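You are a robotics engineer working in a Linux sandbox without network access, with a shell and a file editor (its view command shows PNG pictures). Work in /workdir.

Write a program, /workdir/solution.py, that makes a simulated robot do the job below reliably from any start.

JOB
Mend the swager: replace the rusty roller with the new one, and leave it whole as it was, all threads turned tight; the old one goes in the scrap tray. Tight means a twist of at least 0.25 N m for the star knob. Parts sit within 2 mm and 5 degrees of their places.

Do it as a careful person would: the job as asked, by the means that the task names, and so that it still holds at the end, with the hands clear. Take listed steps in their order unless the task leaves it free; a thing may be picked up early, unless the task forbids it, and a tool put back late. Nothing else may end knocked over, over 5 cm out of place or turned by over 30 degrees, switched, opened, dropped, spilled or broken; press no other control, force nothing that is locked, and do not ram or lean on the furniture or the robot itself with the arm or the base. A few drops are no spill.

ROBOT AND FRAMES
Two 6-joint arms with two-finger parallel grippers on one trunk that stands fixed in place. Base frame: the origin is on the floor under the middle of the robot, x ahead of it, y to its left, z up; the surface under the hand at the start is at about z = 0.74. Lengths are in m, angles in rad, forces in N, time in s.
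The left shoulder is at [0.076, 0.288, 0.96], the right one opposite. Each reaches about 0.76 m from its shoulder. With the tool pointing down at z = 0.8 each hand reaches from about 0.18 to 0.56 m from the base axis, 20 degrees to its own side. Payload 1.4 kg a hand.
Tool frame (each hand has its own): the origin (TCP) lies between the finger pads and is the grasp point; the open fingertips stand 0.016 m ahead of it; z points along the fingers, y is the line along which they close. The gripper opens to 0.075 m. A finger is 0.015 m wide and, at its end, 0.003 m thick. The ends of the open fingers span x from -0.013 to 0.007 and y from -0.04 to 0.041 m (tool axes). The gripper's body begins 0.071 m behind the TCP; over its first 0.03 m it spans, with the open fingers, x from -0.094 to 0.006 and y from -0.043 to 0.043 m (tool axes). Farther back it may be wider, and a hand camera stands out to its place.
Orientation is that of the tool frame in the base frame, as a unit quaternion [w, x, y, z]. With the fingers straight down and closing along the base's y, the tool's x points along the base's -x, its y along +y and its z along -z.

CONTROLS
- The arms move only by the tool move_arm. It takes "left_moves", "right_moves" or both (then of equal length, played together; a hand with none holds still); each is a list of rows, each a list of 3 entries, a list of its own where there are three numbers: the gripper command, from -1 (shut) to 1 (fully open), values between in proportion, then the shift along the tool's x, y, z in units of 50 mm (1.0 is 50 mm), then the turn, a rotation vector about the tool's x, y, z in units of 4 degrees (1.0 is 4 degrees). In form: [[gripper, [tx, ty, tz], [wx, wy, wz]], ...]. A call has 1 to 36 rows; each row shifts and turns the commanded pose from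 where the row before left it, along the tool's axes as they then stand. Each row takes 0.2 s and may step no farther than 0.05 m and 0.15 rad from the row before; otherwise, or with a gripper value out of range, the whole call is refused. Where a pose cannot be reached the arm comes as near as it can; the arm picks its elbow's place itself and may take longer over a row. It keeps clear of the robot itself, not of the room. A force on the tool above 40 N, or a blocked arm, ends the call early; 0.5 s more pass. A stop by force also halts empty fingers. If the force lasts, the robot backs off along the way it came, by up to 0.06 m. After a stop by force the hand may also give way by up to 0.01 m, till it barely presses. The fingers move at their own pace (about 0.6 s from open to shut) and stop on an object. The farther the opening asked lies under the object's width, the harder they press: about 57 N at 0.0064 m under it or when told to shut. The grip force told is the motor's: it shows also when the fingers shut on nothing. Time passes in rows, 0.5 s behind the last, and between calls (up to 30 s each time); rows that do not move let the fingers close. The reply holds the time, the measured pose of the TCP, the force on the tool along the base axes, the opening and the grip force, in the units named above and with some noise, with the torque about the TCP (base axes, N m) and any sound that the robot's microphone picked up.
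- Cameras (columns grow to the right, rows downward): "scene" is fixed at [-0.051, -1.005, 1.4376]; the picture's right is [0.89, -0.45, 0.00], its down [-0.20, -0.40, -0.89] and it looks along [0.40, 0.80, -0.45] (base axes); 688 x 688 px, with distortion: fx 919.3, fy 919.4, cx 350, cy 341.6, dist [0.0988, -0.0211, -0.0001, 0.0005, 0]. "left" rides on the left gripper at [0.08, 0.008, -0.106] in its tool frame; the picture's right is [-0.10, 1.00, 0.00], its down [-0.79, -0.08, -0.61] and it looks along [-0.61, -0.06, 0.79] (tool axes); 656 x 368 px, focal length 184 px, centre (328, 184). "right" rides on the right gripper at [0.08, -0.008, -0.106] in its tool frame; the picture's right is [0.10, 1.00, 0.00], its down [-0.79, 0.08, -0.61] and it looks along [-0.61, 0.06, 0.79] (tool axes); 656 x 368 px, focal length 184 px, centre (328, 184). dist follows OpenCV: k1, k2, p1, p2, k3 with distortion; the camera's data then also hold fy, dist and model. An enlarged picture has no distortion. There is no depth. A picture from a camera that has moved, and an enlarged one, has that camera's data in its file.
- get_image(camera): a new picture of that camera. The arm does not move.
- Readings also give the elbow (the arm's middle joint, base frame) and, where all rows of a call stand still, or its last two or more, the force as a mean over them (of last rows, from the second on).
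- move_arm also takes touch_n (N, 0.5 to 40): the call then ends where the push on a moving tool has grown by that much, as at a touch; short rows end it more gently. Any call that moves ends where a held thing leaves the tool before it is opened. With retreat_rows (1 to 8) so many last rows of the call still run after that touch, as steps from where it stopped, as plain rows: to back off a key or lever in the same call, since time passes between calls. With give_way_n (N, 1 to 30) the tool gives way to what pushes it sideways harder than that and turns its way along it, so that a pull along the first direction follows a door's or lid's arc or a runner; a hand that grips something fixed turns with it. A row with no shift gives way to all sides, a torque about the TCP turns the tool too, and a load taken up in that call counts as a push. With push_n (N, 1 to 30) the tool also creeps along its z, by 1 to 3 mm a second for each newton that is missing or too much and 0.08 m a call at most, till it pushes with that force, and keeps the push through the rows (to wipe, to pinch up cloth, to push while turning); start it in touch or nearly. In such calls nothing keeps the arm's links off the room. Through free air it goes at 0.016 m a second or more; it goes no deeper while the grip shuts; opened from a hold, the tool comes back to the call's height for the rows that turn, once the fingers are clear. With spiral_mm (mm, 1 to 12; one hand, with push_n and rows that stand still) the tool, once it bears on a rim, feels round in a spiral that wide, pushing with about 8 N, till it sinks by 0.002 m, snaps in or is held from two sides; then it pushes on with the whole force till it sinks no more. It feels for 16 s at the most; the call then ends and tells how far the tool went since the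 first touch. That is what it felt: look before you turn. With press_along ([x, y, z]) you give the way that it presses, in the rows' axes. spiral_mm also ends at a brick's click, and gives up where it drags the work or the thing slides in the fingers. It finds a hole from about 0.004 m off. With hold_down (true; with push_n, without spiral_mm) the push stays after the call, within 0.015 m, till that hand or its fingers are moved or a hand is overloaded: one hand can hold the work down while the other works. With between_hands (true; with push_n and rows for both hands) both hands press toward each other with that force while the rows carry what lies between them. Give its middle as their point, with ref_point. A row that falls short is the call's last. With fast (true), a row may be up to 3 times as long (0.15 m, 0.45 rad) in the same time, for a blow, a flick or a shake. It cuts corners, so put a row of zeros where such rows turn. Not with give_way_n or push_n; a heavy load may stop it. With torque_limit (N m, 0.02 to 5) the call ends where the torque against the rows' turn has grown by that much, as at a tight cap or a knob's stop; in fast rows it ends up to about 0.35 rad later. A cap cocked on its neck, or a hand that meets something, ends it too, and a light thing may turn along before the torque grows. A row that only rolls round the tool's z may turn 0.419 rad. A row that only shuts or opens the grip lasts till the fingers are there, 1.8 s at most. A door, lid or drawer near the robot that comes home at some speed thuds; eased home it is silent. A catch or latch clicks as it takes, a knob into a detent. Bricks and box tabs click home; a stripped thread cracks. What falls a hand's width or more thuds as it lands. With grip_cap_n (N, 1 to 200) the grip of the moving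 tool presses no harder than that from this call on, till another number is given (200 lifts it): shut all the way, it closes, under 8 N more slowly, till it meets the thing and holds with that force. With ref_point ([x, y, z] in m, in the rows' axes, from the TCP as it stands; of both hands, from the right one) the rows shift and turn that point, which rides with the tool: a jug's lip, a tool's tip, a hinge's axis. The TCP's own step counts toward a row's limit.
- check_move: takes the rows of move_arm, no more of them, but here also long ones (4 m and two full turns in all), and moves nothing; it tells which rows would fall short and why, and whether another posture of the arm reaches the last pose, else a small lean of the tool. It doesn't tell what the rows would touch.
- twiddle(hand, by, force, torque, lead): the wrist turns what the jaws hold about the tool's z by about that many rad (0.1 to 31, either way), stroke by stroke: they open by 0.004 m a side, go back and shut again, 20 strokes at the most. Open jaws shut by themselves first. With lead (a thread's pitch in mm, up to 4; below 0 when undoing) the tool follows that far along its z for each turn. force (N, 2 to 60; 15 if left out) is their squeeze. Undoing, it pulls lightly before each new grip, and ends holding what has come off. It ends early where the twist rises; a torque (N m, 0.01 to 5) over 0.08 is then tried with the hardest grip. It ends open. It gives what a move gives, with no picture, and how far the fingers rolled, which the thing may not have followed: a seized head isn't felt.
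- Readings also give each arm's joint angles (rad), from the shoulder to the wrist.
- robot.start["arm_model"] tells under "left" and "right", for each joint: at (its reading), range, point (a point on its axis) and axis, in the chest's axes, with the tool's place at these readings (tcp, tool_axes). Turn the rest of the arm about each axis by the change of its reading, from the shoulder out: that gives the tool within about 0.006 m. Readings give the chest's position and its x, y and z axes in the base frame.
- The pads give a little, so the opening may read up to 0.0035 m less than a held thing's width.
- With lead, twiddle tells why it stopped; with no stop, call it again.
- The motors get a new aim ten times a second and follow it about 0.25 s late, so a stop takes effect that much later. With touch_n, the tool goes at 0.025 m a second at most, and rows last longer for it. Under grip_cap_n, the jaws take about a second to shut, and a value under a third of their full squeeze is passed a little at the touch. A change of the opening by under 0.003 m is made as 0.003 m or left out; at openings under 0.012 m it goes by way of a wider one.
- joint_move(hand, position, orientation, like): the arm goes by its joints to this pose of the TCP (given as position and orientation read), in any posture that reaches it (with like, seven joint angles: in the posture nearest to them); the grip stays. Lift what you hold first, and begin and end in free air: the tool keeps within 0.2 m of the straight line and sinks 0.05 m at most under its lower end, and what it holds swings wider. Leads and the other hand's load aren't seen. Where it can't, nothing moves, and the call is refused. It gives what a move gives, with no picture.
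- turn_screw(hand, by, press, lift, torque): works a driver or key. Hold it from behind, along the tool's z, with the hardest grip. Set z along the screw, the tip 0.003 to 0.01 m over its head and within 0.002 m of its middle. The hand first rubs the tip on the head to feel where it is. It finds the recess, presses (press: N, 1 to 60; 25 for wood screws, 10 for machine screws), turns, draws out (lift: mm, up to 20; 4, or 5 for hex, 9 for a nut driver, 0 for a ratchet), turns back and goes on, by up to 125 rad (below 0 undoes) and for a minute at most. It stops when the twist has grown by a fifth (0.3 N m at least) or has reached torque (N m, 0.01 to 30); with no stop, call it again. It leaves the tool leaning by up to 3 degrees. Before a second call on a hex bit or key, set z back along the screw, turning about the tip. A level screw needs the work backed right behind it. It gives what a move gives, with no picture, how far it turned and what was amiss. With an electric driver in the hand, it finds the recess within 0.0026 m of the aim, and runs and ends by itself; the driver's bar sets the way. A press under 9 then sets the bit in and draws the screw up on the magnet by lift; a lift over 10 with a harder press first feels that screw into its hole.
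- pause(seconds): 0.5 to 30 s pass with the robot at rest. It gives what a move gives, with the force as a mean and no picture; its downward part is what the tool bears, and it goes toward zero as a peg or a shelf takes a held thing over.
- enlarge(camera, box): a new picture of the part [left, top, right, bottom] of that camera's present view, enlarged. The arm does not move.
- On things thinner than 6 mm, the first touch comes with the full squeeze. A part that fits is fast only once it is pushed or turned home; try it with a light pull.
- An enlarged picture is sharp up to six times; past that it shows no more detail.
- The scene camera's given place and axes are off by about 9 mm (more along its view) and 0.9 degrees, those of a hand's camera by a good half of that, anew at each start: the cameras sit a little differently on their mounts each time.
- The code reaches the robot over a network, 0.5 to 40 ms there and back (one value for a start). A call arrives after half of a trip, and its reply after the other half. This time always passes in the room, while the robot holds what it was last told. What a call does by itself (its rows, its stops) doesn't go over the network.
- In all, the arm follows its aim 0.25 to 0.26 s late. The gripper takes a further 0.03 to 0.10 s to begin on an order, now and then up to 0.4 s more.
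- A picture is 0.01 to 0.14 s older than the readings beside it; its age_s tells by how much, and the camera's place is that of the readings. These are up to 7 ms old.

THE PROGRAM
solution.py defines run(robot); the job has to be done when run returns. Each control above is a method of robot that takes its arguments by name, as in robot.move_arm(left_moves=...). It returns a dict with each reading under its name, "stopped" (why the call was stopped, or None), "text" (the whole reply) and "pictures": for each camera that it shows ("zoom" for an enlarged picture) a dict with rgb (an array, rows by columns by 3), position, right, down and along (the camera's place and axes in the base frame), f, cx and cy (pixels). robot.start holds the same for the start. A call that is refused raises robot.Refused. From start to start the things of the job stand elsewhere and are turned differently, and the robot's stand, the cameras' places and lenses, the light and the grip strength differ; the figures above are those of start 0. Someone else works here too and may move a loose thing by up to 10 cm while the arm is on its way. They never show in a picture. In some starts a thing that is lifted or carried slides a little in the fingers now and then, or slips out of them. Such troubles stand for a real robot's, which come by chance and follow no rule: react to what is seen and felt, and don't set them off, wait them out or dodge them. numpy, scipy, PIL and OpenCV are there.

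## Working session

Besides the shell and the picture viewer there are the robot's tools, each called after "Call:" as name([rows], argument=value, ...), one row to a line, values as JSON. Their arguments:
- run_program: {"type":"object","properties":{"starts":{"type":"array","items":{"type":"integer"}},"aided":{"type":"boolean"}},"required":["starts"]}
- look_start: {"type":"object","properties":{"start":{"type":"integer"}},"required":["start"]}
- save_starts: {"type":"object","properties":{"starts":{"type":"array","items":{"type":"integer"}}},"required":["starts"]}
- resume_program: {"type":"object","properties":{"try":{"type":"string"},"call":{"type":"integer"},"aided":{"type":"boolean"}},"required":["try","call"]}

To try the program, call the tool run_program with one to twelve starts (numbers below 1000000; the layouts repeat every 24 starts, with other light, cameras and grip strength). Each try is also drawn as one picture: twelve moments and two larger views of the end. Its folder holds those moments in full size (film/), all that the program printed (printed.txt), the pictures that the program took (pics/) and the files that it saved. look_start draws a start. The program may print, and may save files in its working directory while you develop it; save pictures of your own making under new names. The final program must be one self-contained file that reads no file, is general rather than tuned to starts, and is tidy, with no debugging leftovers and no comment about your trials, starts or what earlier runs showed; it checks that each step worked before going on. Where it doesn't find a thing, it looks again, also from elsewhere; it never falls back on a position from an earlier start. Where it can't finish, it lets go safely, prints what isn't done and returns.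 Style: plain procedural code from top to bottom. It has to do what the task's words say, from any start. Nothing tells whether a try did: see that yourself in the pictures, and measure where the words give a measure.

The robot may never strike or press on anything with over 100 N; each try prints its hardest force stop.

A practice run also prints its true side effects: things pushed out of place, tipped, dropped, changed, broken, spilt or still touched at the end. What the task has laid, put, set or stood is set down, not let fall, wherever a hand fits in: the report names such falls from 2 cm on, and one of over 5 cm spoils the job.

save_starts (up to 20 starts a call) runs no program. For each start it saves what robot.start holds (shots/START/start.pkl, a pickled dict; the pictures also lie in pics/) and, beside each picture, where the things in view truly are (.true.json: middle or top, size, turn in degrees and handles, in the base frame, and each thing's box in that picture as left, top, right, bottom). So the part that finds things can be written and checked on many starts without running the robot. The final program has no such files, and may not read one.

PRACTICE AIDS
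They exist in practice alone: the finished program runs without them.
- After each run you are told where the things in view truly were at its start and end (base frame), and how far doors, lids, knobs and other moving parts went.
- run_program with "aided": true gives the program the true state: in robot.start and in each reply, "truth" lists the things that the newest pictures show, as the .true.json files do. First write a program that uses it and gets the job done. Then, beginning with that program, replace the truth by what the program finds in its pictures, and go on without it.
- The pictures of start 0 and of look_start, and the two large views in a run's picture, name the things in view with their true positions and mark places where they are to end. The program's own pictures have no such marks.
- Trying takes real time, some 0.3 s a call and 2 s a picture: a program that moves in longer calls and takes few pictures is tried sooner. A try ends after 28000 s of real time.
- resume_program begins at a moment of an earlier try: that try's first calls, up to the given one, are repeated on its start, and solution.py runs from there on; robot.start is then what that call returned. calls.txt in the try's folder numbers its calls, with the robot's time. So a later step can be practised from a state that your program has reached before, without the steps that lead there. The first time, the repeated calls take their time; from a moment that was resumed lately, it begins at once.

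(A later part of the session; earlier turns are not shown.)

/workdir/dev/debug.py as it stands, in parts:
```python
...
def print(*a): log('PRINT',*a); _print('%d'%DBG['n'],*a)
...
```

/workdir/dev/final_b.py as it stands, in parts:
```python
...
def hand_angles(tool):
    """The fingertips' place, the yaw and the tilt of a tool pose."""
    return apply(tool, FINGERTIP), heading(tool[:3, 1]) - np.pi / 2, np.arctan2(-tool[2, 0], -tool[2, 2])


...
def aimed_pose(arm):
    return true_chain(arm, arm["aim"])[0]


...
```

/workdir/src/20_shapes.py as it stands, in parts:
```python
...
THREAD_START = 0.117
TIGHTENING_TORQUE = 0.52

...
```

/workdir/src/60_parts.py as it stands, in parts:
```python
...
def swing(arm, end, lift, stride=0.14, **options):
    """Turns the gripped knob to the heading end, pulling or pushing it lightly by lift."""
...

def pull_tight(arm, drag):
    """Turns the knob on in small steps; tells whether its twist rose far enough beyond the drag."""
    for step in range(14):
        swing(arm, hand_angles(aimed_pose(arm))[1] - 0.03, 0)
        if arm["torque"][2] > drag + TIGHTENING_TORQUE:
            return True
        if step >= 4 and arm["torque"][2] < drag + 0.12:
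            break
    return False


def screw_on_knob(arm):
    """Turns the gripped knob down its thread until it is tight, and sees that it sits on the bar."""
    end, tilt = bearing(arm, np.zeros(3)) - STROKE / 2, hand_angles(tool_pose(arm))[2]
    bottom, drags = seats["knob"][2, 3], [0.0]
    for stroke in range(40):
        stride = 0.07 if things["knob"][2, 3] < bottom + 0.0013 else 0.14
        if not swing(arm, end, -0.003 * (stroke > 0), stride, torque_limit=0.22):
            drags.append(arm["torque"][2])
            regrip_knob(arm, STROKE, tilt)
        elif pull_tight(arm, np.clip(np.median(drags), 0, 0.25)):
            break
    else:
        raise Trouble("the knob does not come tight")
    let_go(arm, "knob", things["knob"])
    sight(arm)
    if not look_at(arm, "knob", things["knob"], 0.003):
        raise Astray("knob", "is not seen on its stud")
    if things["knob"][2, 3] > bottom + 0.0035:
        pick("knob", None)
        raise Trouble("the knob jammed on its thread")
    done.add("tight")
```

```bash
cd /workdir; md5sum solution.py; ls runs/048*/pics | head -30; ls runs/048*/film; tail -90 runs/048*/calls.txt | head -20; cat dev/debug.py; python - <<'E'
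import json,glob
for f in sorted(glob.glob('shots/0/*.true.json')+glob.glob('shots/0/pics/*.true.json'))[:1]:
    print(f); print(open(f).read()[:3000])
E
```

```text
5977021c862f7340a228a7e47b393740  solution.py
736_left.json
736_left.png
743_left.json
743_left.png
750_left.json
750_left.png
757_left.json
757_left.png
764_left.json
764_left.png
772_left.json
772_left.png
779_left.json
779_left.png
786_left.json
786_left.png
793_left.json
793_left.png
800_left.json
800_left.png
807_left.json
807_left.png
814_left.json
814_left.png
00_951s.png
01_951s.png
02_951s.png
03_1002s.png
04_1002s.png
05_1002s.png
06_1002s.png
07_1002s.png
08_1002s.png
09_1044s.png
10_1044s.png
11_1044s.png
666 963.1 s move_arm
667 964.7 s move_arm
668 966.2 s move_arm
669 967.8 s move_arm
670 969.3 s move_arm
671 970.2 s move_arm
672 971.2 s pause
673 972.3 s pause
674 973.3 s pause
675 974.3 s pause
676 975.3 s pause
677 975.4 s get_image
678 976.3 s move_arm
679 977.3 s pause
680 978.4 s pause
681 979.4 s pause
682 980.4 s pause
683 981.4 s pause
684 981.5 s get_image
685 982.4 s move_arm

# ======== development only
import pickle, time, traceback
np.set_printoptions(precision=2, suppress=True, linewidth=200)
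DBG = dict(n=0, p=0, truth={}, S=None, clock=0, sight=[], views=[], marks={}, calls=[], rating=0)
def mmdeg(six): return np.r_[six[:3]*1000, np.degrees(six[3:])].round(1)
class Spy:
    def __init__(s, r):
        s.r=r; s.start=r.start; s.Refused=r.Refused; s.note(r.start)
        if 'RESUME' in globals(): restore(s)
    def note(s, rep):
        for t in rep.get('truth', []):
            if 'centre' in t:
                n=t['name']
                if n=='bronze collar' and DBG['S'] is not None and abs(t['centre'][1]-DBG['S'][1]+.078)<.004 and abs(t['centre'][0]-DBG['S'][0])<.004: continue
                DBG['truth'][n]=t
                if n=='black roller' and DBG['S'] is None: DBG['S']=np.array(t['centre'])+[0,.078,-.052]
    def __getattr__(s, k):
        f=getattr(s.r,k)
        def g(**kw):
            rep=f(**kw); DBG['calls'].append((k,kw,{a:b for a,b in rep.items() if a not in ('pictures','truth')})); DBG['n']+=1; DBG['p']+=k in ('get_image','enlarge'); s.note(rep); DBG['clock']=rep.get('clock',DBG['clock']); DBG['last']=rep
            extra=[l for l in rep['text'].split('\n') if not l.startswith(('left','right','chest','clock','stopped')) and 'times; it has' not in l]
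            if rep['stopped'] or (extra and k not in ('get_image','enlarge')): log('!',(rep['stopped'] or '')[:90],extra)
            return rep
        return g
LOG=[]
def log(*a): LOG.append(' '.join(map(str,(f"[{DBG['n']} {DBG['clock']:.0f}s]",)+a)))
_print=print
def print(*a): log('PRINT',*a); _print('%d'%DBG['n'],*a)
TN={'knob':'star knob','bar':'bridge bar','disc':'beading disc','spacer':'ring spacer','collar':'bronze collar','tray':'scrap tray'}
def truth(name):
    t=DBG['truth'].get(TN.get(name,name))
    return None if t is None or DBG['S'] is None else ((np.array(t['centre'])-DBG['S'])*1000).round().astype(int).tolist()+[int(t['yaw']),t['tilt']]
_fit=fit
def fit(view, groups, *a, **k):
    p0=dict(view['poses']); res=_fit(view, groups, *a, **k); DBG['share']=res[0].mean(),len(res[0])
    DBG['views'].append(dict(n=DBG['n'],p=view['p'],f=view['f'],centre=view['centre'],eye=view['eye'],before=p0,poses=dict(view['poses']),groups=groups,share=DBG['share']))
    return res
_photo=photograph
def photograph(arm,*a,**k):
    view=_photo(arm,*a,**k); view['p']=DBG['p']
    DBG['views'].append(dict(n=DBG['n'],p=DBG['p'],f=view['f'],centre=view['centre'],eye=view['eye'],before=dict(view['poses']),poses=dict(view['poses']),groups=None,side=arm['side'],held=arm['held'],truth={n:truth(n) for n in SHAPES}))
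    return view
_learn=learn_errors
def learn_errors(arm, tool, weight):
    e=gap(tool_pose(arm),tool); _learn(arm,tool,weight)
    DBG['sight'].append(dict(side=arm['side'],joints=arm['joints'].copy(),tool=tool,weight=weight,held=arm['held'],n=DBG['n']))
    log('sight',arm['side'],'%.2f/%d'%DBG['share'],'innov',mmdeg(e),'rest',mmdeg(gap(tool_pose(arm),tool))[:3])
STATE=('things','mounted','lost','seats','done')
def snapshot():
    return pickle.dumps(dict(arms={h:{k:v for k,v in a.items() if k!='robot'} for h,a in arms.items()},S=DBG['S'],n=DBG['n'],truth=DBG['truth'],**{k:globals()[k] for k in STATE}))
def mark(tag):
    DBG['marks'][DBG['n']]=(tag,snapshot()); log('==',tag)
def restore(robot):
    import base64,zlib
    d=pickle.loads(zlib.decompress(base64.b64decode(RESUME))); DBG['S']=d['S']; DBG['n']=d['n']; DBG['truth']={**d.get('truth',{}),**DBG['truth']}
    for h,a in d['arms'].items(): arms[h]=dict(a,robot=robot)
    for k in STATE: globals()[k].clear(); globals()[k].update(d[k])
_new_arm=new_arm
def new_arm(robot,side):
    if 'RESUME' not in globals(): return _new_arm(robot,side)
    restore(robot); return arms[side]
def st(arm,tag):
    tip,yaw,tilt=hand_angles(tool_pose(arm))
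    log(tag,'tip',(tip*1000).round(1),'yaw %.1f tilt %.1f'%(np.degrees(wrapped(yaw)),np.degrees(tilt)),'w %.1f'%(arm['width']*1000),'F',arm['force'],'T',arm['torque'])
_run=run
def run(robot):
    t=time.time()
    try: _run(Spy(robot))
    except Exception as e: log(traceback.format_exc()); print('EXC',repr(e),[f.name for f in traceback.extract_tb(e.__traceback__)][2:])
    pickle.dump(dict(views=DBG['views'],sight=DBG['sight'],S=DBG['S'],marks=DBG['marks'],calls=DBG['calls'],state=snapshot()),open('dbg.pkl','wb'))
    log('real time',round(time.time()-t),'cpu',round(time.process_time())); open('log.txt','w').write('\n'.join(LOG)+'\n')
MID={'knob':14.2,'bar':5,'collar':16.5,'spacer':7,'disc':21.5,'rusty roller':12,'new roller':12,'tray':12}
def vs(name,P):
    if name in FALLEN: P=P@FALLEN[name]['attitude']
    t=truth(part_of(name)); c=apply(P,[0,0,MID[part_of(name)]/1000])*1000
    return f"{name} {c.round(1)} tilt {np.degrees(P[2,:2]).round(1)} yaw {np.degrees(heading(P[:,0])):.0f}"+('' if t is None else f" true {t} err {(c-t[:3]).round(1)}")
def wrap(fn,after=None,before=None):
    f=globals()[fn]
    def g(*a,**k):
        c=before(*a) if before else None
        r=f(*a,**k)
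        if after: after(r,*a)
        return r
    g.__name__=fn; globals()[fn]=g
def lag(arm): return mmdeg(gap(aimed_pose(arm),tool_pose(arm)))[:3]
wrap('attempt',None,lambda robot,step,*a: step.__name__ not in ('back_off','rest') and mark(step.__name__+' '+' '.join(x for x in a if isinstance(x,str))))
wrap('measure',lambda r,*a: DBG.update(rating=r))
wrap('look_at',lambda r,arm,name,*a: log('look_at','%.2f'%r,'%.2f'%DBG['rating'],vs(name,things[name] if r else a[0])))
wrap('look_at_held',lambda r,arm: log('held %.2f'%r,'moved',mmdeg(gap(np.eye(4),inverse(DBG['g'])@arm['grasp']))[[0,2,4]],vs(arm['held'],held_pose(arm))),lambda arm: DBG.update(g=arm['grasp']))
wrap('line_up',lambda r,arm,*a: log('lined',vs(arm['held'],held_pose(arm))),lambda arm,*a: mark('line up '+arm['held']))
wrap('stir',lambda r,arm,*a: log('stirred %.1f'%(r*1000),'lag',lag(arm),(held_pose(arm)[:3,3]*1000).round(1)))
wrap('slide_down',lambda r,arm,*a: log('slid',r,'lag',lag(arm),vs(arm['held'],held_pose(arm))))
wrap('review',lambda r,arm: r and log('REVIEW changed'))
wrap('pick',lambda arm,*a: log('lifted, sag',lag(arm),'F',arm['force']))
wrap('travel',lambda r,arm,*a: log('carried' if arm['held'] else 'went',arm['side'],'sag',lag(arm)))
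wrap('let_go',lambda r,arm,*a: log('let go, lag',lag(arm)),lambda arm,*a: st(arm,'release'))
wrap('approach',lambda arm,*a: st(arm,'approached '+arm['side']))
wrap('settle',lambda r,arm,*a: r or st(arm,'UNSETTLED'))
wrap('swing',lambda r,arm,*a: st(arm,'swing z %.1f'%(things['knob'][2,3]*1000)))
wrap('pull_tight',lambda r,arm,drag: log('pull_tight',r,'drag %.2f'%drag,'T',arm['torque']))
shots/0/pics/000_left.true.json
{"time_s": 0.0, "things": [{"name": "new roller", "centre": [0.529, 0.267, 0.752], "size": [0.052, 0.052, 0.024], "yaw": 114.0, "tilt": 0, "foot_top_z": [0.74, 0.764]}, {"name": "black roller", "centre": [0.48, -0.078, 0.792], "size": [0.052, 0.052, 0.024], "yaw": -90.0, "tilt": 0, "foot_top_z": [0.78, 0.804]}, {"name": "beading disc", "centre": [0.48, 0.0, 0.801], "size": [0.112, 0.112, 0.043], "yaw": -90.0, "tilt": 0, "foot_top_z": [0.78, 0.823], "box": [285, 184, 317, 210]}, {"name": "ring spacer", "centre": [0.48, 0.0, 0.83], "size": [0.032, 0.032, 0.014], "yaw": -90.0, "tilt": 0, "foot_top_z": [0.823, 0.837], "box": [287, 206, 300, 210]}, {"name": "bronze collar", "centre": [0.48, 0.078, 0.82], "size": [0.024, 0.024, 0.033], "yaw": -90.0, "tilt": 0, "foot_top_z": [0.804, 0.837], "box": [320, 200, 330, 208]}, {"name": "bronze collar", "centre": [0.48, -0.078, 0.82], "size": [0.024, 0.024, 0.033], "yaw": -90.0, "tilt": 0, "foot_top_z": [0.804, 0.837]}, {"name": "bridge bar", "centre": [0.48, 0.0, 0.843], "size": [0.192, 0.032, 0.01], "yaw": -90.0, "tilt": 0, "foot_top_z": [0.838, 0.848], "box": [285, 208, 333, 222]}, {"name": "star knob", "centre": [0.48, 0.0, 0.862], "size": [0.042, 0.048, 0.028], "yaw": -90.0, "tilt": 0, "foot_top_z": [0.848, 0.876], "box": [285, 214, 300, 233]}, {"name": "rusty roller", "centre": [0.48, 0.078, 0.792], "size": [0.052,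 0.052, 0.024], "yaw": -90.0, "tilt": 0, "foot_top_z": [0.78, 0.804], "box": [315, 189, 335, 208]}, {"name": "scrap tray", "top": [0.413, -0.27, 0.744], "size": [0.154, 0.124], "yaw": -108.0}, {"name": "scrap tray", "centre": [0.413, -0.27, 0.752], "size": [0.17, 0.14, 0.025], "yaw": -108.0, "tilt": 0, "foot_top_z": [0.74, 0.765], "box": [146, 149, 230, 205]}]}
```

View /workdir/runs/048_start215/film.png

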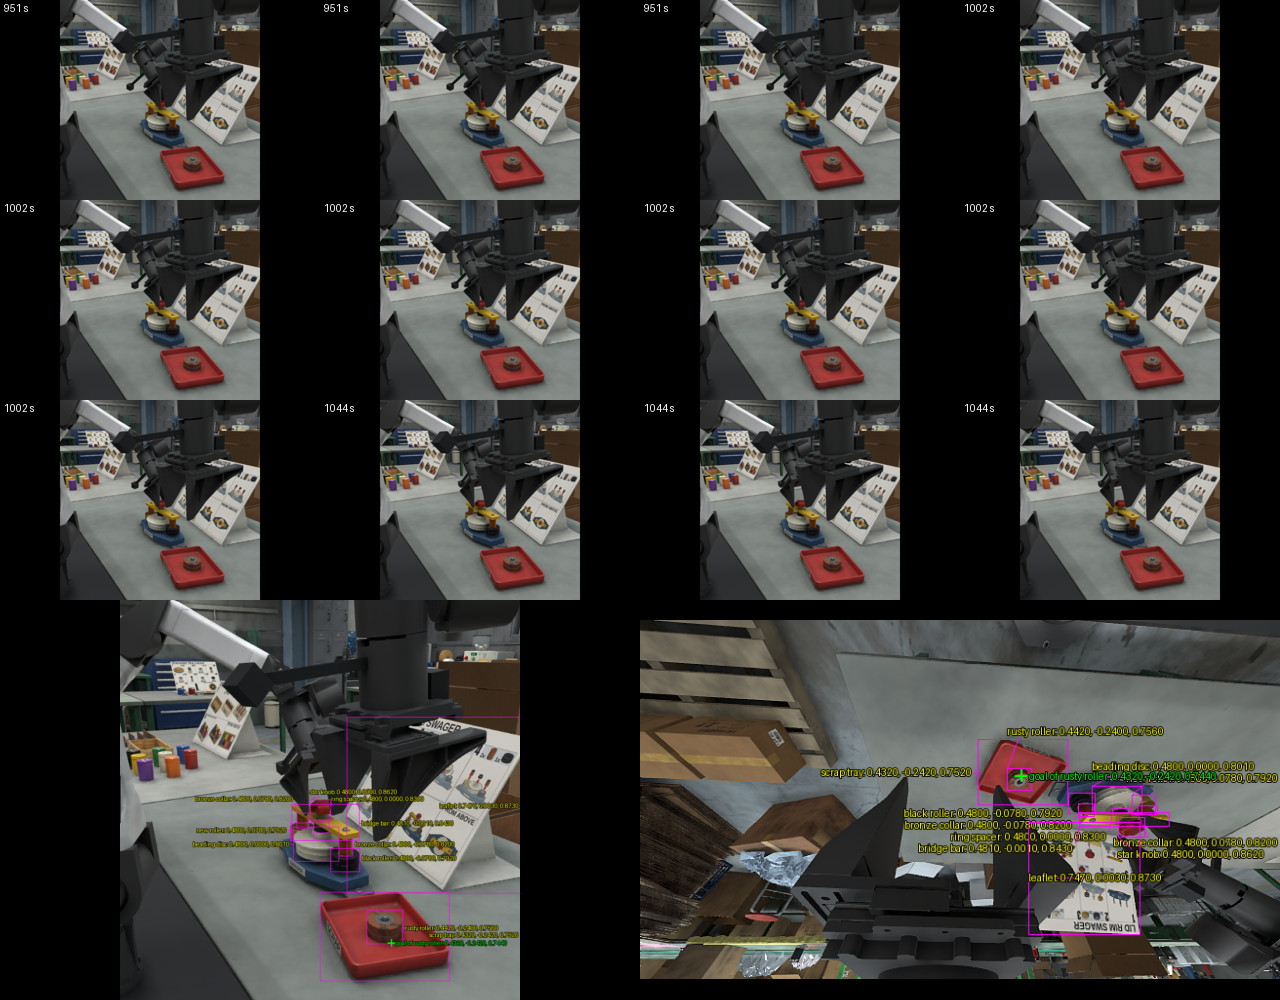

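```bash
cd /workdir && sed -n 645,660p runs/048*/calls.txt; echo; sed -n 645,662p runs/044_start215/calls.txt; grep -n "STROKE" src/*.py | head -3
cat > dev/probe_knob4.py <<'E'
import numpy as np
from scipy.spatial.transform import Rotation as R

def knob(reply):
    return [e["yaw"] for e in reply.get("truth", []) if e["name"] == "star knob"]

def run(robot):
    s = robot.start
    side = min(("left", "right"), key=lambda k: s[k + "_width"])
    still = [-1, [0, 0, 0], [0, 0, 0]]
    T = lambda r: r[side + "_ft_torque"][2]
    r = s
    for k in range(14):
        ts, crack = [], False
        for _ in range(3):
            w, *v = r[side + "_orientation"]
            m = R.from_quat([*v, w]).as_matrix()
            r = robot.move_arm(**{side + "_moves": [[-1, [0, 0, 0], (m.T @ [0, 0, -0.03] / np.radians(4)).tolist()], still, still]})
            ts.append(T(r)); crack |= "crack" in r["text"]
        print(k, ts, knob(robot.get_image(camera=side)), r[side + "_width"], crack, r["stopped"])
        if np.median(ts) > 1.3 or crack or r["stopped"]:
            break
    robot.move_arm(**{side + "_moves": [[1, [0, 0, 0], [0, 0, 0]]] * 3})
E
cp dev/probe_knob4.py solution.py
```

```text
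645 934.3 s move_arm
646 935.2 s move_arm
647 936.2 s move_arm
648 940.1 s move_arm
649 941.6 s move_arm
650 947.2 s move_arm
651 948.5 s move_arm
652 949.9 s move_arm
653 951.2 s move_arm
654 952.6 s move_arm
655 953.3 s move_arm
656 954.0 s move_arm
657 954.8 s move_arm
658 955.5 s move_arm
659 956.2 s move_arm
660 957.0 s move_arm

645 934.3 s move_arm
646 935.2 s move_arm
647 936.2 s move_arm
648 940.1 s move_arm
649 941.6 s move_arm
650 947.2 s move_arm
651 948.5 s move_arm
652 949.9 s move_arm
653 951.2 s move_arm
654 952.6 s move_arm
655 953.5 s move_arm
656 954.4 s move_arm
657 956.0 s move_arm
658 956.0 s enlarge
659 956.1 s enlarge
660 960.5 s move_arm
661 960.6 s get_image
662 960.6 s enlarge
src/35_plan.py:9:STROKE = 2 * np.pi / 3
src/35_plan.py:114:        ends = [yawed([0, 0, 0.125], bearing(arm, np.zeros(3)) + way * STROKE / 2) for way in (1, -1)]
src/60_parts.py:246:    end, tilt = bearing(arm, np.zeros(3)) + STROKE / 2, hand_angles(tool_pose(arm))[2]
```

Call:
resume_program(try="044_start215", call=654, aided=true)

```text
start 215: the program ran to its end; ended at 1002 s after 57 calls; force stops 0; side effects: none; picture: runs/049_start215/film.png
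truly, at the start (base frame, m): new roller middle [0.386, -0.032, 0.752], turned -86.0 degrees; black roller middle [0.48, -0.078, 0.792], turned -90.0 degrees; beading disc middle [0.48, 0.0, 0.801], turned -90.0 degrees; ring spacer middle [0.48, 0.0, 0.83], turned -90.0 degrees; bronze collar middle [0.48, 0.078, 0.82], turned -90.0 degrees; bronze collar middle [0.48, -0.078, 0.82], turned -90.0 degrees; bridge bar middle [0.48, 0.0, 0.843], turned -90.0 degrees; star knob middle [0.48, 0.0, 0.862], turned -90.0 degrees; rusty roller middle [0.48, 0.078, 0.792], turned -90.0 degrees; scrap tray top [0.432, -0.242, 0.744], turned -106.0 degrees; scrap tray middle [0.432, -0.242, 0.752], turned -106.0 degrees
truly, at the end (base frame, m): new roller middle [0.48, 0.078, 0.792], turned -101.0 degrees; black roller middle [0.48, -0.078, 0.792], turned -90.0 degrees; beading disc middle [0.48, 0.0, 0.801], turned 150.0 degrees; ring spacer middle [0.48, 0.0, 0.83], turned -99.0 degrees; bronze collar middle [0.48, 0.078, 0.82], turned -60.0 degrees; bronze collar middle [0.48, -0.078, 0.82], turned -90.0 degrees; bridge bar middle [0.481, -0.001, 0.843], turned -90.0 degrees; star knob middle [0.48, 0.0, 0.862], turned 47.0 degrees; rusty roller middle [0.442, -0.24, 0.756], turned -89.0 degrees; scrap tray top [0.432, -0.242, 0.744], turned -106.0 degrees; leaflet middle [0.747, 0.003, 0.873], turned -100.0 degrees; scrap tray middle [0.432, -0.242, 0.752], turned -106.0 degrees
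0 [0.42, 0.38, 0.43] [83.0] 0.0409 False None
1 [0.51, 0.74, 0.69] [79.0] 0.0409 False None
2 [0.78, 0.81, 0.61] [75.0] 0.0409 False None
3 [0.62, 0.78, 0.74] [71.0] 0.0409 False None
4 [0.75, 0.82, 0.73] [67.0] 0.0411 False None
5 [0.85, 1.08, 2.06] [63.0] 0.0414 False None
6 [1.13, 1.24, 1.32] [59.0] 0.0418 False None
7 [1.26, 0.98, 1.34] [56.0] 0.0427 False None
8 [1.04, 1.07, 1.02] [54.0] 0.0438 False None
9 [1.19, 1.15, 1.1] [51.0] 0.0444 False None
10 [1.1, 1.2, 1.25] [50.0] 0.0451 False None
11 [1.16, 1.34, 1.27] [49.0] 0.0451 False None
12 [1.15, 1.08, 1.0] [48.0] 0.0453 False None
13 [0.93, 1.04, 0.87] [47.0] 0.0455 False None
```

```bash
cd /workdir && cp dev/final_b.py solution.py && md5sum solution.py
```

```text
5977021c862f7340a228a7e47b393740  solution.py
```

```bash
cd /workdir && python - <<'E'
p='src/60_parts.py'; s=open(p).read()
old=s[s.index('def pull_tight'):s.index('def screw_on_knob')]
new='''def pull_tight(arm, drag):
    """Turns the knob on in small steps; tells whether its twist rose far enough beyond the drag.

    Single readings of the torque scatter widely, so the median of the last five counts.
    """
    twists = []
    for _ in range(18):
        swing(arm, hand_angles(aimed_pose(arm))[1] - 0.03, 0)
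        twists.append(arm["torque"][2] - drag)
        if len(twists) >= 5 and not 0.1 < np.median(twists[-5:]) < TIGHTENING_TORQUE:
            break
    return np.median(twists[-5:]) >= TIGHTENING_TORQUE


'''
open(p,'w').write(s.replace(old,new))
p='src/20_shapes.py'; s=open(p).read()
open(p,'w').write(s.replace('TIGHTENING_TORQUE = 0.52','TIGHTENING_TORQUE = 0.5'))
E
python - <<'E'
import pickle,glob,numpy as np
for f in sorted(glob.glob('/workdir/runs/0[23][689]_*/log.txt')):
    L=open(f).read().split('\n')
    idx=[i for i,l in enumerate(L) if 'pull_tight' in l]
    out=[]
    for i in idx:
        j=i-1; T=[]
        while j>0 and 'swing' in L[j]:
            T.append(float(L[j].split('T [')[1].strip(']').split()[-1])); j-=1
        out.append((L[i].split('pull_tight')[1][:17],T[::-1][1:]))
    print(f.split('/')[-2],out)
E
```

```text
026_start19 []
028_start24 [(' True drag 0.01 T', [0.17, 0.29, 0.24, 0.3, 0.41, 0.46, 0.51, 0.57])]
028_start29 [(' True drag 0.02 T', [0.05, 0.13, 0.23, 0.31, 0.42, 0.41, 0.39, 0.49, 0.49, 0.56])]
028_start33 [(' True drag 0.04 T', [0.08, 0.2, 0.3, 0.33, 0.41, 0.47, 0.49, 0.69])]
028_start38 [(' True drag 0.03 T', [0.03, 0.24, 0.36, 0.4, 0.46, 0.54, 0.62])]
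028_start41 [(' True drag 0.03 T', [0.06, 0.22, 0.27, 0.26, 0.39, 0.42, 0.59])]
028_start43 [(' True drag 0.01 T', [0.14, 0.28, 0.34, 0.42, 0.48, 0.57])]
028_start44 [(' True drag 0.01 T', [0.11, 0.14, 0.18, 0.23, 0.26, 0.34, 0.4, 0.48, 0.5, 0.66])]
028_start47 [(' True drag 0.02 T', [0.13, 0.25, 0.32, 0.31, 0.46, 0.52, 0.55])]
029_start49 [(' True drag 0.03 T', [0.03, 0.22, 0.29, 0.42, 0.45, 0.52, 0.55, 0.61])]
029_start50 [(' True drag 0.02 T', [0.15, 0.18, 0.27, 0.31, 0.45, 0.5, 0.6])]
029_start51 [(' True drag 0.03 T', [0.15, 0.28, 0.37, 0.41, 0.47, 0.44, 0.6])]
029_start52 [(' True drag 0.01 T', [0.2, 0.23, 0.3, 0.4, 0.44, 0.47, 0.6])]
029_start54 [(' True drag 0.00 T', [0.12, 0.22, 0.22, 0.3, 0.39, 0.46, 0.5, 0.52, 0.57])]
029_start55 [(' True drag 0.04 T', [0.07, 0.14, 0.28, 0.26, 0.39, 0.47, 0.56, 0.61])]
029_start56 [(' True drag 0.02 T', [-0.02, 0.25, 0.26, 0.31, 0.43, 0.53, 0.58])]
029_start58 [(' True drag 0.01 T', [0.16, 0.26, 0.36, 0.38, 0.45, 0.72])]
029_start59 [(' True drag 0.02 T', [0.08, 0.22, 0.25, 0.29, 0.36, 0.4, 0.54, 0.6])]
029_start60 [(' True drag 0.03 T', [0.11, 0.21, 0.27, 0.34, 0.46, 0.48, 0.59])]
029_start61 [(' True drag 0.02 T', [0.16, 0.22, 0.34, 0.4, 0.43, 0.54, 0.56])]
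029_start63 [(' True drag 0.01 T', [0.13, 0.23, 0.37, 0.42, 0.47, 0.51, 0.58])]
036_start120 [(' True drag 0.01 T', [0.14, 0.22, 0.31, 0.31, 0.35, 0.54])]
036_start122 [(' True drag 0.02 T', [0.06, 0.25, 0.3, 0.28, 0.46, 0.46, 0.62])]
```

```bash
cd /workdir && python - <<'E'
p='src/60_parts.py'; s=open(p).read()
old=s[s.index('def pull_tight'):s.index('def screw_on_knob')]
new='''def pull_tight(arm, drag):
    """Turns the knob on in small steps; tells whether its twist rose far enough beyond the drag.

    Single readings of the torque scatter widely, so the median of the last five counts.
    """
    twists = []
    for _ in range(18):
        swing(arm, hand_angles(aimed_pose(arm))[1] - 0.03, 0)
        twists.append(arm["torque"][2] - drag)
        if len(twists) < 5:
            continue
        if np.median(twists[-5:]) > TIGHTENING_TORQUE:
            return True
        if np.median(twists[-5:]) < 0.1:
            break
    return False


'''
open(p,'w').write(s.replace(old,new))
E
cat src/*.py > solution.py && python -c "import solution" && cp solution.py dev/final_c.py && md5sum solution.py && diff dev/final_b.py solution.py; awk 'length>115' solution.py | wc -l; grep -n -i -E "debug|truth|pickle|open\(|trial|start [0-9]" solution.py; wc -l solution.py
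```

```text
a44d2d06f954c4d971e45c0b54ae9e18  solution.py
229c229
< TIGHTENING_TORQUE = 0.52
---
> TIGHTENING_TORQUE = 0.5
1507,1508c1507,1512
<     """Turns the knob on in small steps; tells whether its twist rose far enough beyond the drag."""
<     for step in range(14):
---
>     """Turns the knob on in small steps; tells whether its twist rose far enough beyond the drag.
> 
>     Single readings of the torque scatter widely, so the median of the last five counts.
>     """
>     twists = []
>     for _ in range(18):
1510c1514,1517
<         if arm["torque"][2] > drag + TIGHTENING_TORQUE:
---
>         twists.append(arm["torque"][2] - drag)
>         if len(twists) < 5:
>             continue
>         if np.median(twists[-5:]) > TIGHTENING_TORQUE:
1512c1519
<         if step >= 4 and arm["torque"][2] < drag + 0.12:
---
>         if np.median(twists[-5:]) < 0.1:
0
1674 solution.py
```

Call:
run_program(starts=[300,301,302,303,304,305,306,307,308,309,310,311])

```text
start 300: the program ran to its end; ended at 889 s after 606 calls; force stops 0; side effects: none; picture: runs/050_start300/film.png
truly, at the start (base frame, m): new roller middle [0.595, 0.082, 0.752], turned 153.0 degrees; black roller middle [0.48, 0.022, 0.792], turned -90.0 degrees; beading disc middle [0.48, 0.1, 0.801], turned -90.0 degrees; ring spacer middle [0.48, 0.1, 0.83], turned -90.0 degrees; bronze collar middle [0.48, 0.178, 0.82], turned -90.0 degrees; bronze collar middle [0.48, 0.022, 0.82], turned -90.0 degrees; bridge bar middle [0.48, 0.1, 0.843], turned -90.0 degrees; star knob middle [0.48, 0.1, 0.862], turned -90.0 degrees; rusty roller middle [0.48, 0.178, 0.792], turned -90.0 degrees; scrap tray top [0.404, -0.16, 0.744], turned -81.0 degrees; scrap tray middle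 [0.404, -0.16, 0.752], turned -81.0 degrees
truly, at the end (base frame, m): new roller middle [0.48, 0.178, 0.792], turned -160.0 degrees; black roller middle [0.48, 0.022, 0.792], turned -90.0 degrees; beading disc middle [0.48, 0.1, 0.801], turned -90.0 degrees; ring spacer middle [0.48, 0.1, 0.83], turned -90.0 degrees; bronze collar middle [0.48, 0.178, 0.82], turned -90.0 degrees; bronze collar middle [0.48, 0.022, 0.82], turned -90.0 degrees; bridge bar middle [0.48, 0.101, 0.843], turned -90.0 degrees; star knob middle [0.48, 0.1, 0.862], turned 23.0 degrees; rusty roller middle [0.406, -0.165, 0.756], turned -127.0 degrees; scrap tray top [0.404, -0.16, 0.744], turned -81.0 degrees; scrap tray middle [0.404, -0.16, 0.752], turned -81.0 degrees
The new roller slipped out of the fingers.
The knob slipped out of the fingers.
The swager is mended.

start 301: the program ran to its end; ended at 891 s after 577 calls; force stops 0; side effects: none; picture: runs/050_start301/film.png
truly, at the start (base frame, m): new roller middle [0.358, 0.288, 0.752], turned 37.0 degrees; black roller middle [0.43, -0.128, 0.792], turned -90.0 degrees; beading disc middle [0.43, -0.05, 0.801], turned -90.0 degrees; ring spacer middle [0.43, -0.05, 0.83], turned -90.0 degrees; bronze collar middle [0.43, 0.028, 0.82], turned -90.0 degrees; bronze collar middle [0.43, -0.128, 0.82], turned -90.0 degrees; bridge bar middle [0.43, -0.05, 0.843], turned -90.0 degrees; star knob middle [0.43, -0.05, 0.862], turned -90.0 degrees; rusty roller middle [0.43, 0.028, 0.792], turned -90.0 degrees; scrap tray top [0.313, -0.242, 0.744], turned -121.0 degrees; scrap tray middle [0.313, -0.242, 0.752], turned -121.0 degrees; leaflet middle [0.673, -0.093, 0.873], turned -80.0 degrees
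truly, at the end (base frame, m): new roller middle [0.43, 0.028, 0.792], turned 7.0 degrees; black roller middle [0.43, -0.128, 0.792], turned -90.0 degrees; beading disc middle [0.43, -0.05, 0.801], turned -90.0 degrees; ring spacer middle [0.43, -0.05, 0.83], turned -90.0 degrees; bronze collar middle [0.43, 0.028, 0.82], turned -90.0 degrees; bronze collar middle [0.43, -0.128, 0.82], turned -90.0 degrees; bridge bar middle [0.43, -0.05, 0.843], turned -90.0 degrees; star knob middle [0.43, -0.05, 0.862], turned -98.0 degrees; rusty roller middle [0.313, -0.246, 0.756], turned -135.0 degrees; scrap tray top [0.313, -0.242, 0.744], turned -121.0 degrees; scrap tray middle [0.313, -0.242, 0.752], turned -121.0 degrees
The swager is mended.

start 302: the program ran to its end; ended at 849 s after 528 calls; force stops 0; side effects: none; picture: runs/050_start302/film.png
truly, at the start (base frame, m): new roller middle [0.327, 0.105, 0.752], turned 123.0 degrees; black roller middle [0.43, -0.178, 0.792], turned -90.0 degrees; beading disc middle [0.43, -0.1, 0.801], turned -90.0 degrees; ring spacer middle [0.43, -0.1, 0.83], turned -90.0 degrees; bronze collar middle [0.43, -0.022, 0.82], turned -90.0 degrees; bronze collar middle [0.43, -0.178, 0.82], turned -90.0 degrees; bridge bar middle [0.43, -0.1, 0.843], turned -90.0 degrees; star knob middle [0.43, -0.1, 0.862], turned -90.0 degrees; rusty roller middle [0.43, -0.022, 0.792], turned -90.0 degrees; scrap tray top [0.503, -0.379, 0.744], turned -78.0 degrees; scrap tray middle [0.503, -0.379, 0.752], turned -78.0 degrees
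truly, at the end (base frame, m): new roller middle [0.43, -0.022, 0.792], turned 125.0 degrees; black roller middle [0.43, -0.178, 0.792], turned -90.0 degrees; beading disc middle [0.43, -0.1, 0.801], turned -90.0 degrees; ring spacer middle [0.43, -0.1, 0.83], turned 14.0 degrees; bronze collar middle [0.43, -0.022, 0.82], turned -90.0 degrees; bronze collar middle [0.43, -0.178, 0.82], turned -90.0 degrees; bridge bar middle [0.43, -0.1, 0.843], turned -90.0 degrees; star knob middle [0.43, -0.1, 0.862], turned -97.0 degrees; rusty roller middle [0.505, -0.378, 0.756], turned -137.0 degrees; scrap tray top [0.503, -0.379, 0.744], turned -78.0 degrees; scrap tray middle [0.503, -0.379, 0.752], turned -78.0 degrees; purple tea tin middle [0.29, 0.75, 0.773], turned -90.0 degrees
The swager is mended.

start 303: the program ran to its end; ended at 837 s after 537 calls; force stops 0; side effects: none; picture: runs/050_start303/film.png
truly, at the start (base frame, m): new roller middle [0.508, 0.257, 0.752], turned -100.0 degrees; black roller middle [0.48, -0.028, 0.792], turned -90.0 degrees; beading disc middle [0.48, 0.05, 0.801], turned -90.0 degrees; ring spacer middle [0.48, 0.05, 0.83], turned -90.0 degrees; bronze collar middle [0.48, 0.128, 0.82], turned -90.0 degrees; bronze collar middle [0.48, -0.028, 0.82], turned -90.0 degrees; bridge bar middle [0.48, 0.05, 0.843], turned -90.0 degrees; star knob middle [0.48, 0.05, 0.862], turned -90.0 degrees; rusty roller middle [0.48, 0.128, 0.792], turned -90.0 degrees; scrap tray top [0.352, -0.142, 0.744], turned -60.0 degrees; scrap tray middle [0.352, -0.142, 0.752], turned -60.0 degrees; leaflet middle [0.748, -0.077, 0.873], turned -77.0 degrees
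truly, at the end (base frame, m): new roller middle [0.48, 0.128, 0.792], turned -132.0 degrees; black roller middle [0.48, -0.028, 0.792], turned -90.0 degrees; beading disc middle [0.48, 0.05, 0.801], turned -90.0 degrees; ring spacer middle [0.48, 0.05, 0.83], turned -90.0 degrees; bronze collar middle [0.48, 0.128, 0.82], turned -104.0 degrees; bronze collar middle [0.48, -0.028, 0.82], turned -90.0 degrees; bridge bar middle [0.48, 0.05, 0.843], turned -90.0 degrees; star knob middle [0.48, 0.05, 0.862], turned -102.0 degrees; rusty roller middle [0.354, -0.144, 0.756], turned -137.0 degrees; scrap tray top [0.352, -0.142, 0.744], turned -60.0 degrees; scrap tray middle [0.352, -0.142, 0.752], turned -60.0 degrees
The swager is mended.

start 304: the program ran to its end; ended at 846 s after 600 calls; force stops 1, the hardest at 40 N; side effects: swager disc is still touched; picture: runs/050_start304/film.png
truly, at the start (base frame, m): new roller middle [0.605, 0.223, 0.752], turned 51.0 degrees; black roller middle [0.48, 0.022, 0.792], turned -90.0 degrees; beading disc middle [0.48, 0.1, 0.801], turned -90.0 degrees; ring spacer middle [0.48, 0.1, 0.83], turned -90.0 degrees; bronze collar middle [0.48, 0.178, 0.82], turned -90.0 degrees; bronze collar middle [0.48, 0.022, 0.82], turned -90.0 degrees; bridge bar middle [0.48, 0.1, 0.843], turned -90.0 degrees; star knob middle [0.48, 0.1, 0.862], turned -90.0 degrees; rusty roller middle [0.48, 0.178, 0.792], turned -90.0 degrees; scrap tray top [0.372, -0.201, 0.744], turned -78.0 degrees; scrap tray middle [0.372, -0.201, 0.752], turned -78.0 degrees
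truly, at the end (base frame, m): new roller middle [0.48, 0.178, 0.792], turned 42.0 degrees; black roller middle [0.48, 0.022, 0.792], turned -90.0 degrees; beading disc middle [0.28, 0.39, 0.972], turned -101.0 degrees; bronze collar middle [0.48, 0.397, 0.756], turned -62.0 degrees; bronze collar middle [0.48, 0.022, 0.82], turned -90.0 degrees; bridge bar middle [0.441, 0.456, 0.745], turned 23.0 degrees; rusty roller middle [0.376, -0.201, 0.756], turned -139.0 degrees; scrap tray top [0.372, -0.201, 0.744], turned -78.0 degrees; scrap tray middle [0.372, -0.201, 0.752], turned -78.0 degrees
The bar slipped out of the fingers.
The disc slipped out of the fingers.
The disc is not between the fingers.
A step failed: the disc was not found.
A step failed: the disc was not found.
A step failed: the disc was not found.
A step failed: the disc was not found.
A step failed: the disc was not found.
A step failed: the disc was not found.
A step failed: the disc was not found.
A step failed: the disc was not found.
A step failed: the disc was not found.
Not done: the disc is not on the swager; the spacer is not on the swager; the collar is not on the swager; the bar is not on the swager; the knob is not on the swager; the knob is not tightened.

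start 305: the program ran to its end; ended at 885 s after 561 calls; force stops 0; side effects: none; picture: runs/050_start305/film.png
truly, at the start (base frame, m): new roller middle [0.51, 0.162, 0.752], turned 77.0 degrees; black roller middle [0.48, -0.128, 0.792], turned -90.0 degrees; beading disc middle [0.48, -0.05, 0.801], turned -90.0 degrees; ring spacer middle [0.48, -0.05, 0.83], turned -90.0 degrees; bronze collar middle [0.48, 0.028, 0.82], turned -90.0 degrees; bronze collar middle [0.48, -0.128, 0.82], turned -90.0 degrees; bridge bar middle [0.48, -0.05, 0.843], turned -90.0 degrees; star knob middle [0.48, -0.05, 0.862], turned -90.0 degrees; rusty roller middle [0.48, 0.028, 0.792], turned -90.0 degrees; scrap tray top [0.372, -0.254, 0.744], turned -53.0 degrees; scrap tray middle [0.372, -0.254, 0.752], turned -53.0 degrees
truly, at the end (base frame, m): new roller middle [0.48, 0.028, 0.792], turned 68.0 degrees; black roller middle [0.48, -0.128, 0.792], turned -90.0 degrees; beading disc middle [0.48, -0.05, 0.801], turned -90.0 degrees; ring spacer middle [0.48, -0.05, 0.83], turned -91.0 degrees; bronze collar middle [0.48, 0.028, 0.82], turned -95.0 degrees; bronze collar middle [0.48, -0.128, 0.82], turned -90.0 degrees; bridge bar middle [0.481, -0.05, 0.843], turned -90.0 degrees; star knob middle [0.48, -0.05, 0.862], turned 140.0 degrees; rusty roller middle [0.375, -0.255, 0.756], turned -64.0 degrees; scrap tray top [0.372, -0.254, 0.744], turned -53.0 degrees; scrap tray middle [0.372, -0.254, 0.752], turned -53.0 degrees
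The new roller slipped out of the fingers.
The swager is mended.

start 306: the program ran to its end; ended at 898 s after 573 calls; force stops 0; side effects: none; picture: runs/050_start306/film.png
truly, at the start (base frame, m): new roller middle [0.448, 0.172, 0.752], turned 76.0 degrees; black roller middle [0.43, -0.178, 0.792], turned -90.0 degrees; beading disc middle [0.43, -0.1, 0.801], turned -90.0 degrees; ring spacer middle [0.43, -0.1, 0.83], turned -90.0 degrees; bronze collar middle [0.43, -0.022, 0.82], turned -90.0 degrees; bronze collar middle [0.43, -0.178, 0.82], turned -90.0 degrees; bridge bar middle [0.43, -0.1, 0.843], turned -90.0 degrees; star knob middle [0.43, -0.1, 0.862], turned -90.0 degrees; rusty roller middle [0.43, -0.022, 0.792], turned -90.0 degrees; scrap tray top [0.342, -0.317, 0.744], turned -54.0 degrees; scrap tray middle [0.342, -0.317, 0.752], turned -54.0 degrees; leaflet middle [0.642, -0.022, 0.873], turned -96.0 degrees
truly, at the end (base frame, m): new roller middle [0.43, -0.022, 0.792], turned 50.0 degrees; black roller middle [0.43, -0.178, 0.792], turned -90.0 degrees; beading disc middle [0.43, -0.1, 0.801], turned 180.0 degrees; ring spacer middle [0.43, -0.1, 0.83], turned -89.0 degrees; bronze collar middle [0.43, -0.022, 0.82], turned -90.0 degrees; bronze collar middle [0.43, -0.178, 0.82], turned -90.0 degrees; bridge bar middle [0.43, -0.1, 0.843], turned -90.0 degrees; star knob middle [0.43, -0.1, 0.862], turned -99.0 degrees; rusty roller middle [0.343, -0.321, 0.756], turned -159.0 degrees; scrap tray top [0.342, -0.317, 0.744], turned -54.0 degrees; scrap tray middle [0.342, -0.317, 0.752], turned -54.0 degrees; purple tea tin middle [0.29, 0.75, 0.773], turned -90.0 degrees; orange tea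 tin middle [0.375, 0.75, 0.773], turned -90.0 degrees
The new roller slipped out of the fingers.
The bar slipped out of the fingers.
The swager is mended.

start 307: the program ran to its end; ended at 830 s after 540 calls; force stops 0; side effects: none; picture: runs/050_start307/film.png
truly, at the start (base frame, m): new roller middle [0.284, 0.216, 0.752], turned 89.0 degrees; black roller middle [0.43, 0.022, 0.792], turned -90.0 degrees; beading disc middle [0.43, 0.1, 0.801], turned -90.0 degrees; ring spacer middle [0.43, 0.1, 0.83], turned -90.0 degrees; bronze collar middle [0.43, 0.178, 0.82], turned -90.0 degrees; bronze collar middle [0.43, 0.022, 0.82], turned -90.0 degrees; bridge bar middle [0.43, 0.1, 0.843], turned -90.0 degrees; star knob middle [0.43, 0.1, 0.862], turned -90.0 degrees; rusty roller middle [0.43, 0.178, 0.792], turned -90.0 degrees; scrap tray top [0.48, -0.135, 0.744], turned -63.0 degrees; scrap tray middle [0.48, -0.135, 0.752], turned -63.0 degrees; leaflet middle [0.684, 0.234, 0.873], turned -80.0 degrees
truly, at the end (base frame, m): new roller middle [0.43, 0.178, 0.792], turned 147.0 degrees; black roller middle [0.43, 0.022, 0.792], turned -90.0 degrees; beading disc middle [0.43, 0.1, 0.801], turned -133.0 degrees; ring spacer middle [0.43, 0.1, 0.83], turned -90.0 degrees; bronze collar middle [0.43, 0.178, 0.82], turned -83.0 degrees; bronze collar middle [0.43, 0.022, 0.82], turned -90.0 degrees; bridge bar middle [0.431, 0.1, 0.843], turned -90.0 degrees; star knob middle [0.43, 0.1, 0.862], turned 143.0 degrees; rusty roller middle [0.485, -0.137, 0.756], turned -108.0 degrees; scrap tray top [0.48, -0.135, 0.744], turned -63.0 degrees; scrap tray middle [0.48, -0.135, 0.752], turned -63.0 degrees
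The swager is mended.

start 308: the program ran to its end; ended at 890 s after 578 calls; force stops 0; side effects: none; picture: runs/050_start308/film.png
truly, at the start (base frame, m): new roller middle [0.516, 0.222, 0.752], turned -158.0 degrees; black roller middle [0.48, -0.078, 0.792], turned -90.0 degrees; beading disc middle [0.48, 0.0, 0.801], turned -90.0 degrees; ring spacer middle [0.48, 0.0, 0.83], turned -90.0 degrees; bronze collar middle [0.48, 0.078, 0.82], turned -90.0 degrees; bronze collar middle [0.48, -0.078, 0.82], turned -90.0 degrees; bridge bar middle [0.48, 0.0, 0.843], turned -90.0 degrees; star knob middle [0.48, 0.0, 0.862], turned -90.0 degrees; rusty roller middle [0.48, 0.078, 0.792], turned -90.0 degrees; scrap tray top [0.386, -0.219, 0.744], turned -67.0 degrees; scrap tray middle [0.386, -0.219, 0.752], turned -67.0 degrees
truly, at the end (base frame, m): new roller middle [0.48, 0.078, 0.792], turned -172.0 degrees; black roller middle [0.48, -0.078, 0.792], turned -90.0 degrees; beading disc middle [0.48, 0.0, 0.801], turned 150.0 degrees; ring spacer middle [0.48, 0.0, 0.83], turned -90.0 degrees; bronze collar middle [0.48, 0.078, 0.82], turned -91.0 degrees; bronze collar middle [0.48, -0.078, 0.82], turned -90.0 degrees; bridge bar middle [0.48, 0.0, 0.843], turned -90.0 degrees; star knob middle [0.48, 0.0, 0.862], turned -104.0 degrees; rusty roller middle [0.388, -0.222, 0.756], turned -111.0 degrees; scrap tray top [0.386, -0.219, 0.744], turned -67.0 degrees; scrap tray middle [0.386, -0.219, 0.752], turned -67.0 degrees
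The swager is mended.

start 309: the program ran to its end; ended at 823 s after 523 calls; force stops 0; side effects: none; picture: runs/050_start309/film.png
truly, at the start (base frame, m): new roller middle [0.299, 0.228, 0.752], turned 40.0 degrees; black roller middle [0.43, -0.028, 0.792], turned -90.0 degrees; beading disc middle [0.43, 0.05, 0.801], turned -90.0 degrees; ring spacer middle [0.43, 0.05, 0.83], turned -90.0 degrees; bronze collar middle [0.43, 0.128, 0.82], turned -90.0 degrees; bronze collar middle [0.43, -0.028, 0.82], turned -90.0 degrees; bridge bar middle [0.43, 0.05, 0.843], turned -90.0 degrees; star knob middle [0.43, 0.05, 0.862], turned -90.0 degrees; rusty roller middle [0.43, 0.128, 0.792], turned -90.0 degrees; scrap tray top [0.375, -0.251, 0.744], turned -92.0 degrees; scrap tray middle [0.375, -0.251, 0.752], turned -92.0 degrees
truly, at the end (base frame, m): new roller middle [0.43, 0.128, 0.792], turned 68.0 degrees; black roller middle [0.43, -0.028, 0.792], turned -90.0 degrees; beading disc middle [0.43, 0.05, 0.801], turned -91.0 degrees; ring spacer middle [0.43, 0.05, 0.83], turned -90.0 degrees; bronze collar middle [0.43, 0.128, 0.82], turned -91.0 degrees; bronze collar middle [0.43, -0.028, 0.82], turned -90.0 degrees; bridge bar middle [0.43, 0.049, 0.843], turned -90.0 degrees; star knob middle [0.43, 0.05, 0.862], turned -99.0 degrees; rusty roller middle [0.373, -0.259, 0.756], turned -122.0 degrees; scrap tray top [0.375, -0.251, 0.744], turned -92.0 degrees; scrap tray middle [0.375, -0.251, 0.752], turned -92.0 degrees
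The swager is mended.

start 310: the program ran to its end; ended at 924 s after 590 calls; force stops 0; side effects: none; picture: runs/050_start310/film.png
truly, at the start (base frame, m): new roller middle [0.345, 0.203, 0.752], turned -154.0 degrees; black roller middle [0.48, -0.178, 0.792], turned -90.0 degrees; beading disc middle [0.48, -0.1, 0.801], turned -90.0 degrees; ring spacer middle [0.48, -0.1, 0.83], turned -90.0 degrees; bronze collar middle [0.48, -0.022, 0.82], turned -90.0 degrees; bronze collar middle [0.48, -0.178, 0.82], turned -90.0 degrees; bridge bar middle [0.48, -0.1, 0.843], turned -90.0 degrees; star knob middle [0.48, -0.1, 0.862], turned -90.0 degrees; rusty roller middle [0.48, -0.022, 0.792], turned -90.0 degrees; scrap tray top [0.487, -0.419, 0.744], turned -66.0 degrees; scrap tray middle [0.487, -0.419, 0.752], turned -66.0 degrees
truly, at the end (base frame, m): new roller middle [0.48, -0.022, 0.792], turned -154.0 degrees; black roller middle [0.48, -0.178, 0.792], turned -90.0 degrees; beading disc middle [0.48, -0.1, 0.801], turned -75.0 degrees; ring spacer middle [0.48, -0.1, 0.83], turned -90.0 degrees; bronze collar middle [0.48, -0.022, 0.82], turned 15.0 degrees; bronze collar middle [0.48, -0.178, 0.82], turned -90.0 degrees; bridge bar middle [0.48, -0.1, 0.843], turned -90.0 degrees; star knob middle [0.48, -0.1, 0.862], turned 140.0 degrees; rusty roller middle [0.49, -0.42, 0.756], turned -124.0 degrees; scrap tray top [0.487, -0.419, 0.744], turned -66.0 degrees; scrap tray middle [0.487, -0.419, 0.752], turned -66.0 degrees; purple tea tin middle [0.34, 0.75, 0.773], turned -90.0 degrees
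The new roller slipped out of the fingers.
The swager is mended.

start 311: the program ran to its end; ended at 887 s after 565 calls; force stops 0; side effects: none; picture: runs/050_start311/film.png
truly, at the start (base frame, m): new roller middle [0.386, -0.032, 0.752], turned -86.0 degrees; black roller middle [0.48, -0.078, 0.792], turned -90.0 degrees; beading disc middle [0.48, 0.0, 0.801], turned -90.0 degrees; ring spacer middle [0.48, 0.0, 0.83], turned -90.0 degrees; bronze collar middle [0.48, 0.078, 0.82], turned -90.0 degrees; bronze collar middle [0.48, -0.078, 0.82], turned -90.0 degrees; bridge bar middle [0.48, 0.0, 0.843], turned -90.0 degrees; star knob middle [0.48, 0.0, 0.862], turned -90.0 degrees; rusty roller middle [0.48, 0.078, 0.792], turned -90.0 degrees; scrap tray top [0.432, -0.242, 0.744], turned -106.0 degrees; scrap tray middle [0.432, -0.242, 0.752], turned -106.0 degrees
truly, at the end (base frame, m): new roller middle [0.48, 0.078, 0.792], turned -105.0 degrees; black roller middle [0.48, -0.078, 0.792], turned -90.0 degrees; beading disc middle [0.48, 0.0, 0.801], turned -90.0 degrees; ring spacer middle [0.48, 0.0, 0.83], turned -85.0 degrees; bronze collar middle [0.48, 0.078, 0.82], turned -91.0 degrees; bronze collar middle [0.48, -0.078, 0.82], turned -90.0 degrees; bridge bar middle [0.48, 0.0, 0.843], turned -90.0 degrees; star knob middle [0.48, 0.0, 0.862], turned -104.0 degrees; rusty roller middle [0.44, -0.24, 0.756], turned -90.0 degrees; scrap tray top [0.432, -0.242, 0.744], turned -106.0 degrees; scrap tray middle [0.432, -0.242, 0.752], turned -106.0 degrees
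The spacer does not stand where it was put.
The swager is mended.
```

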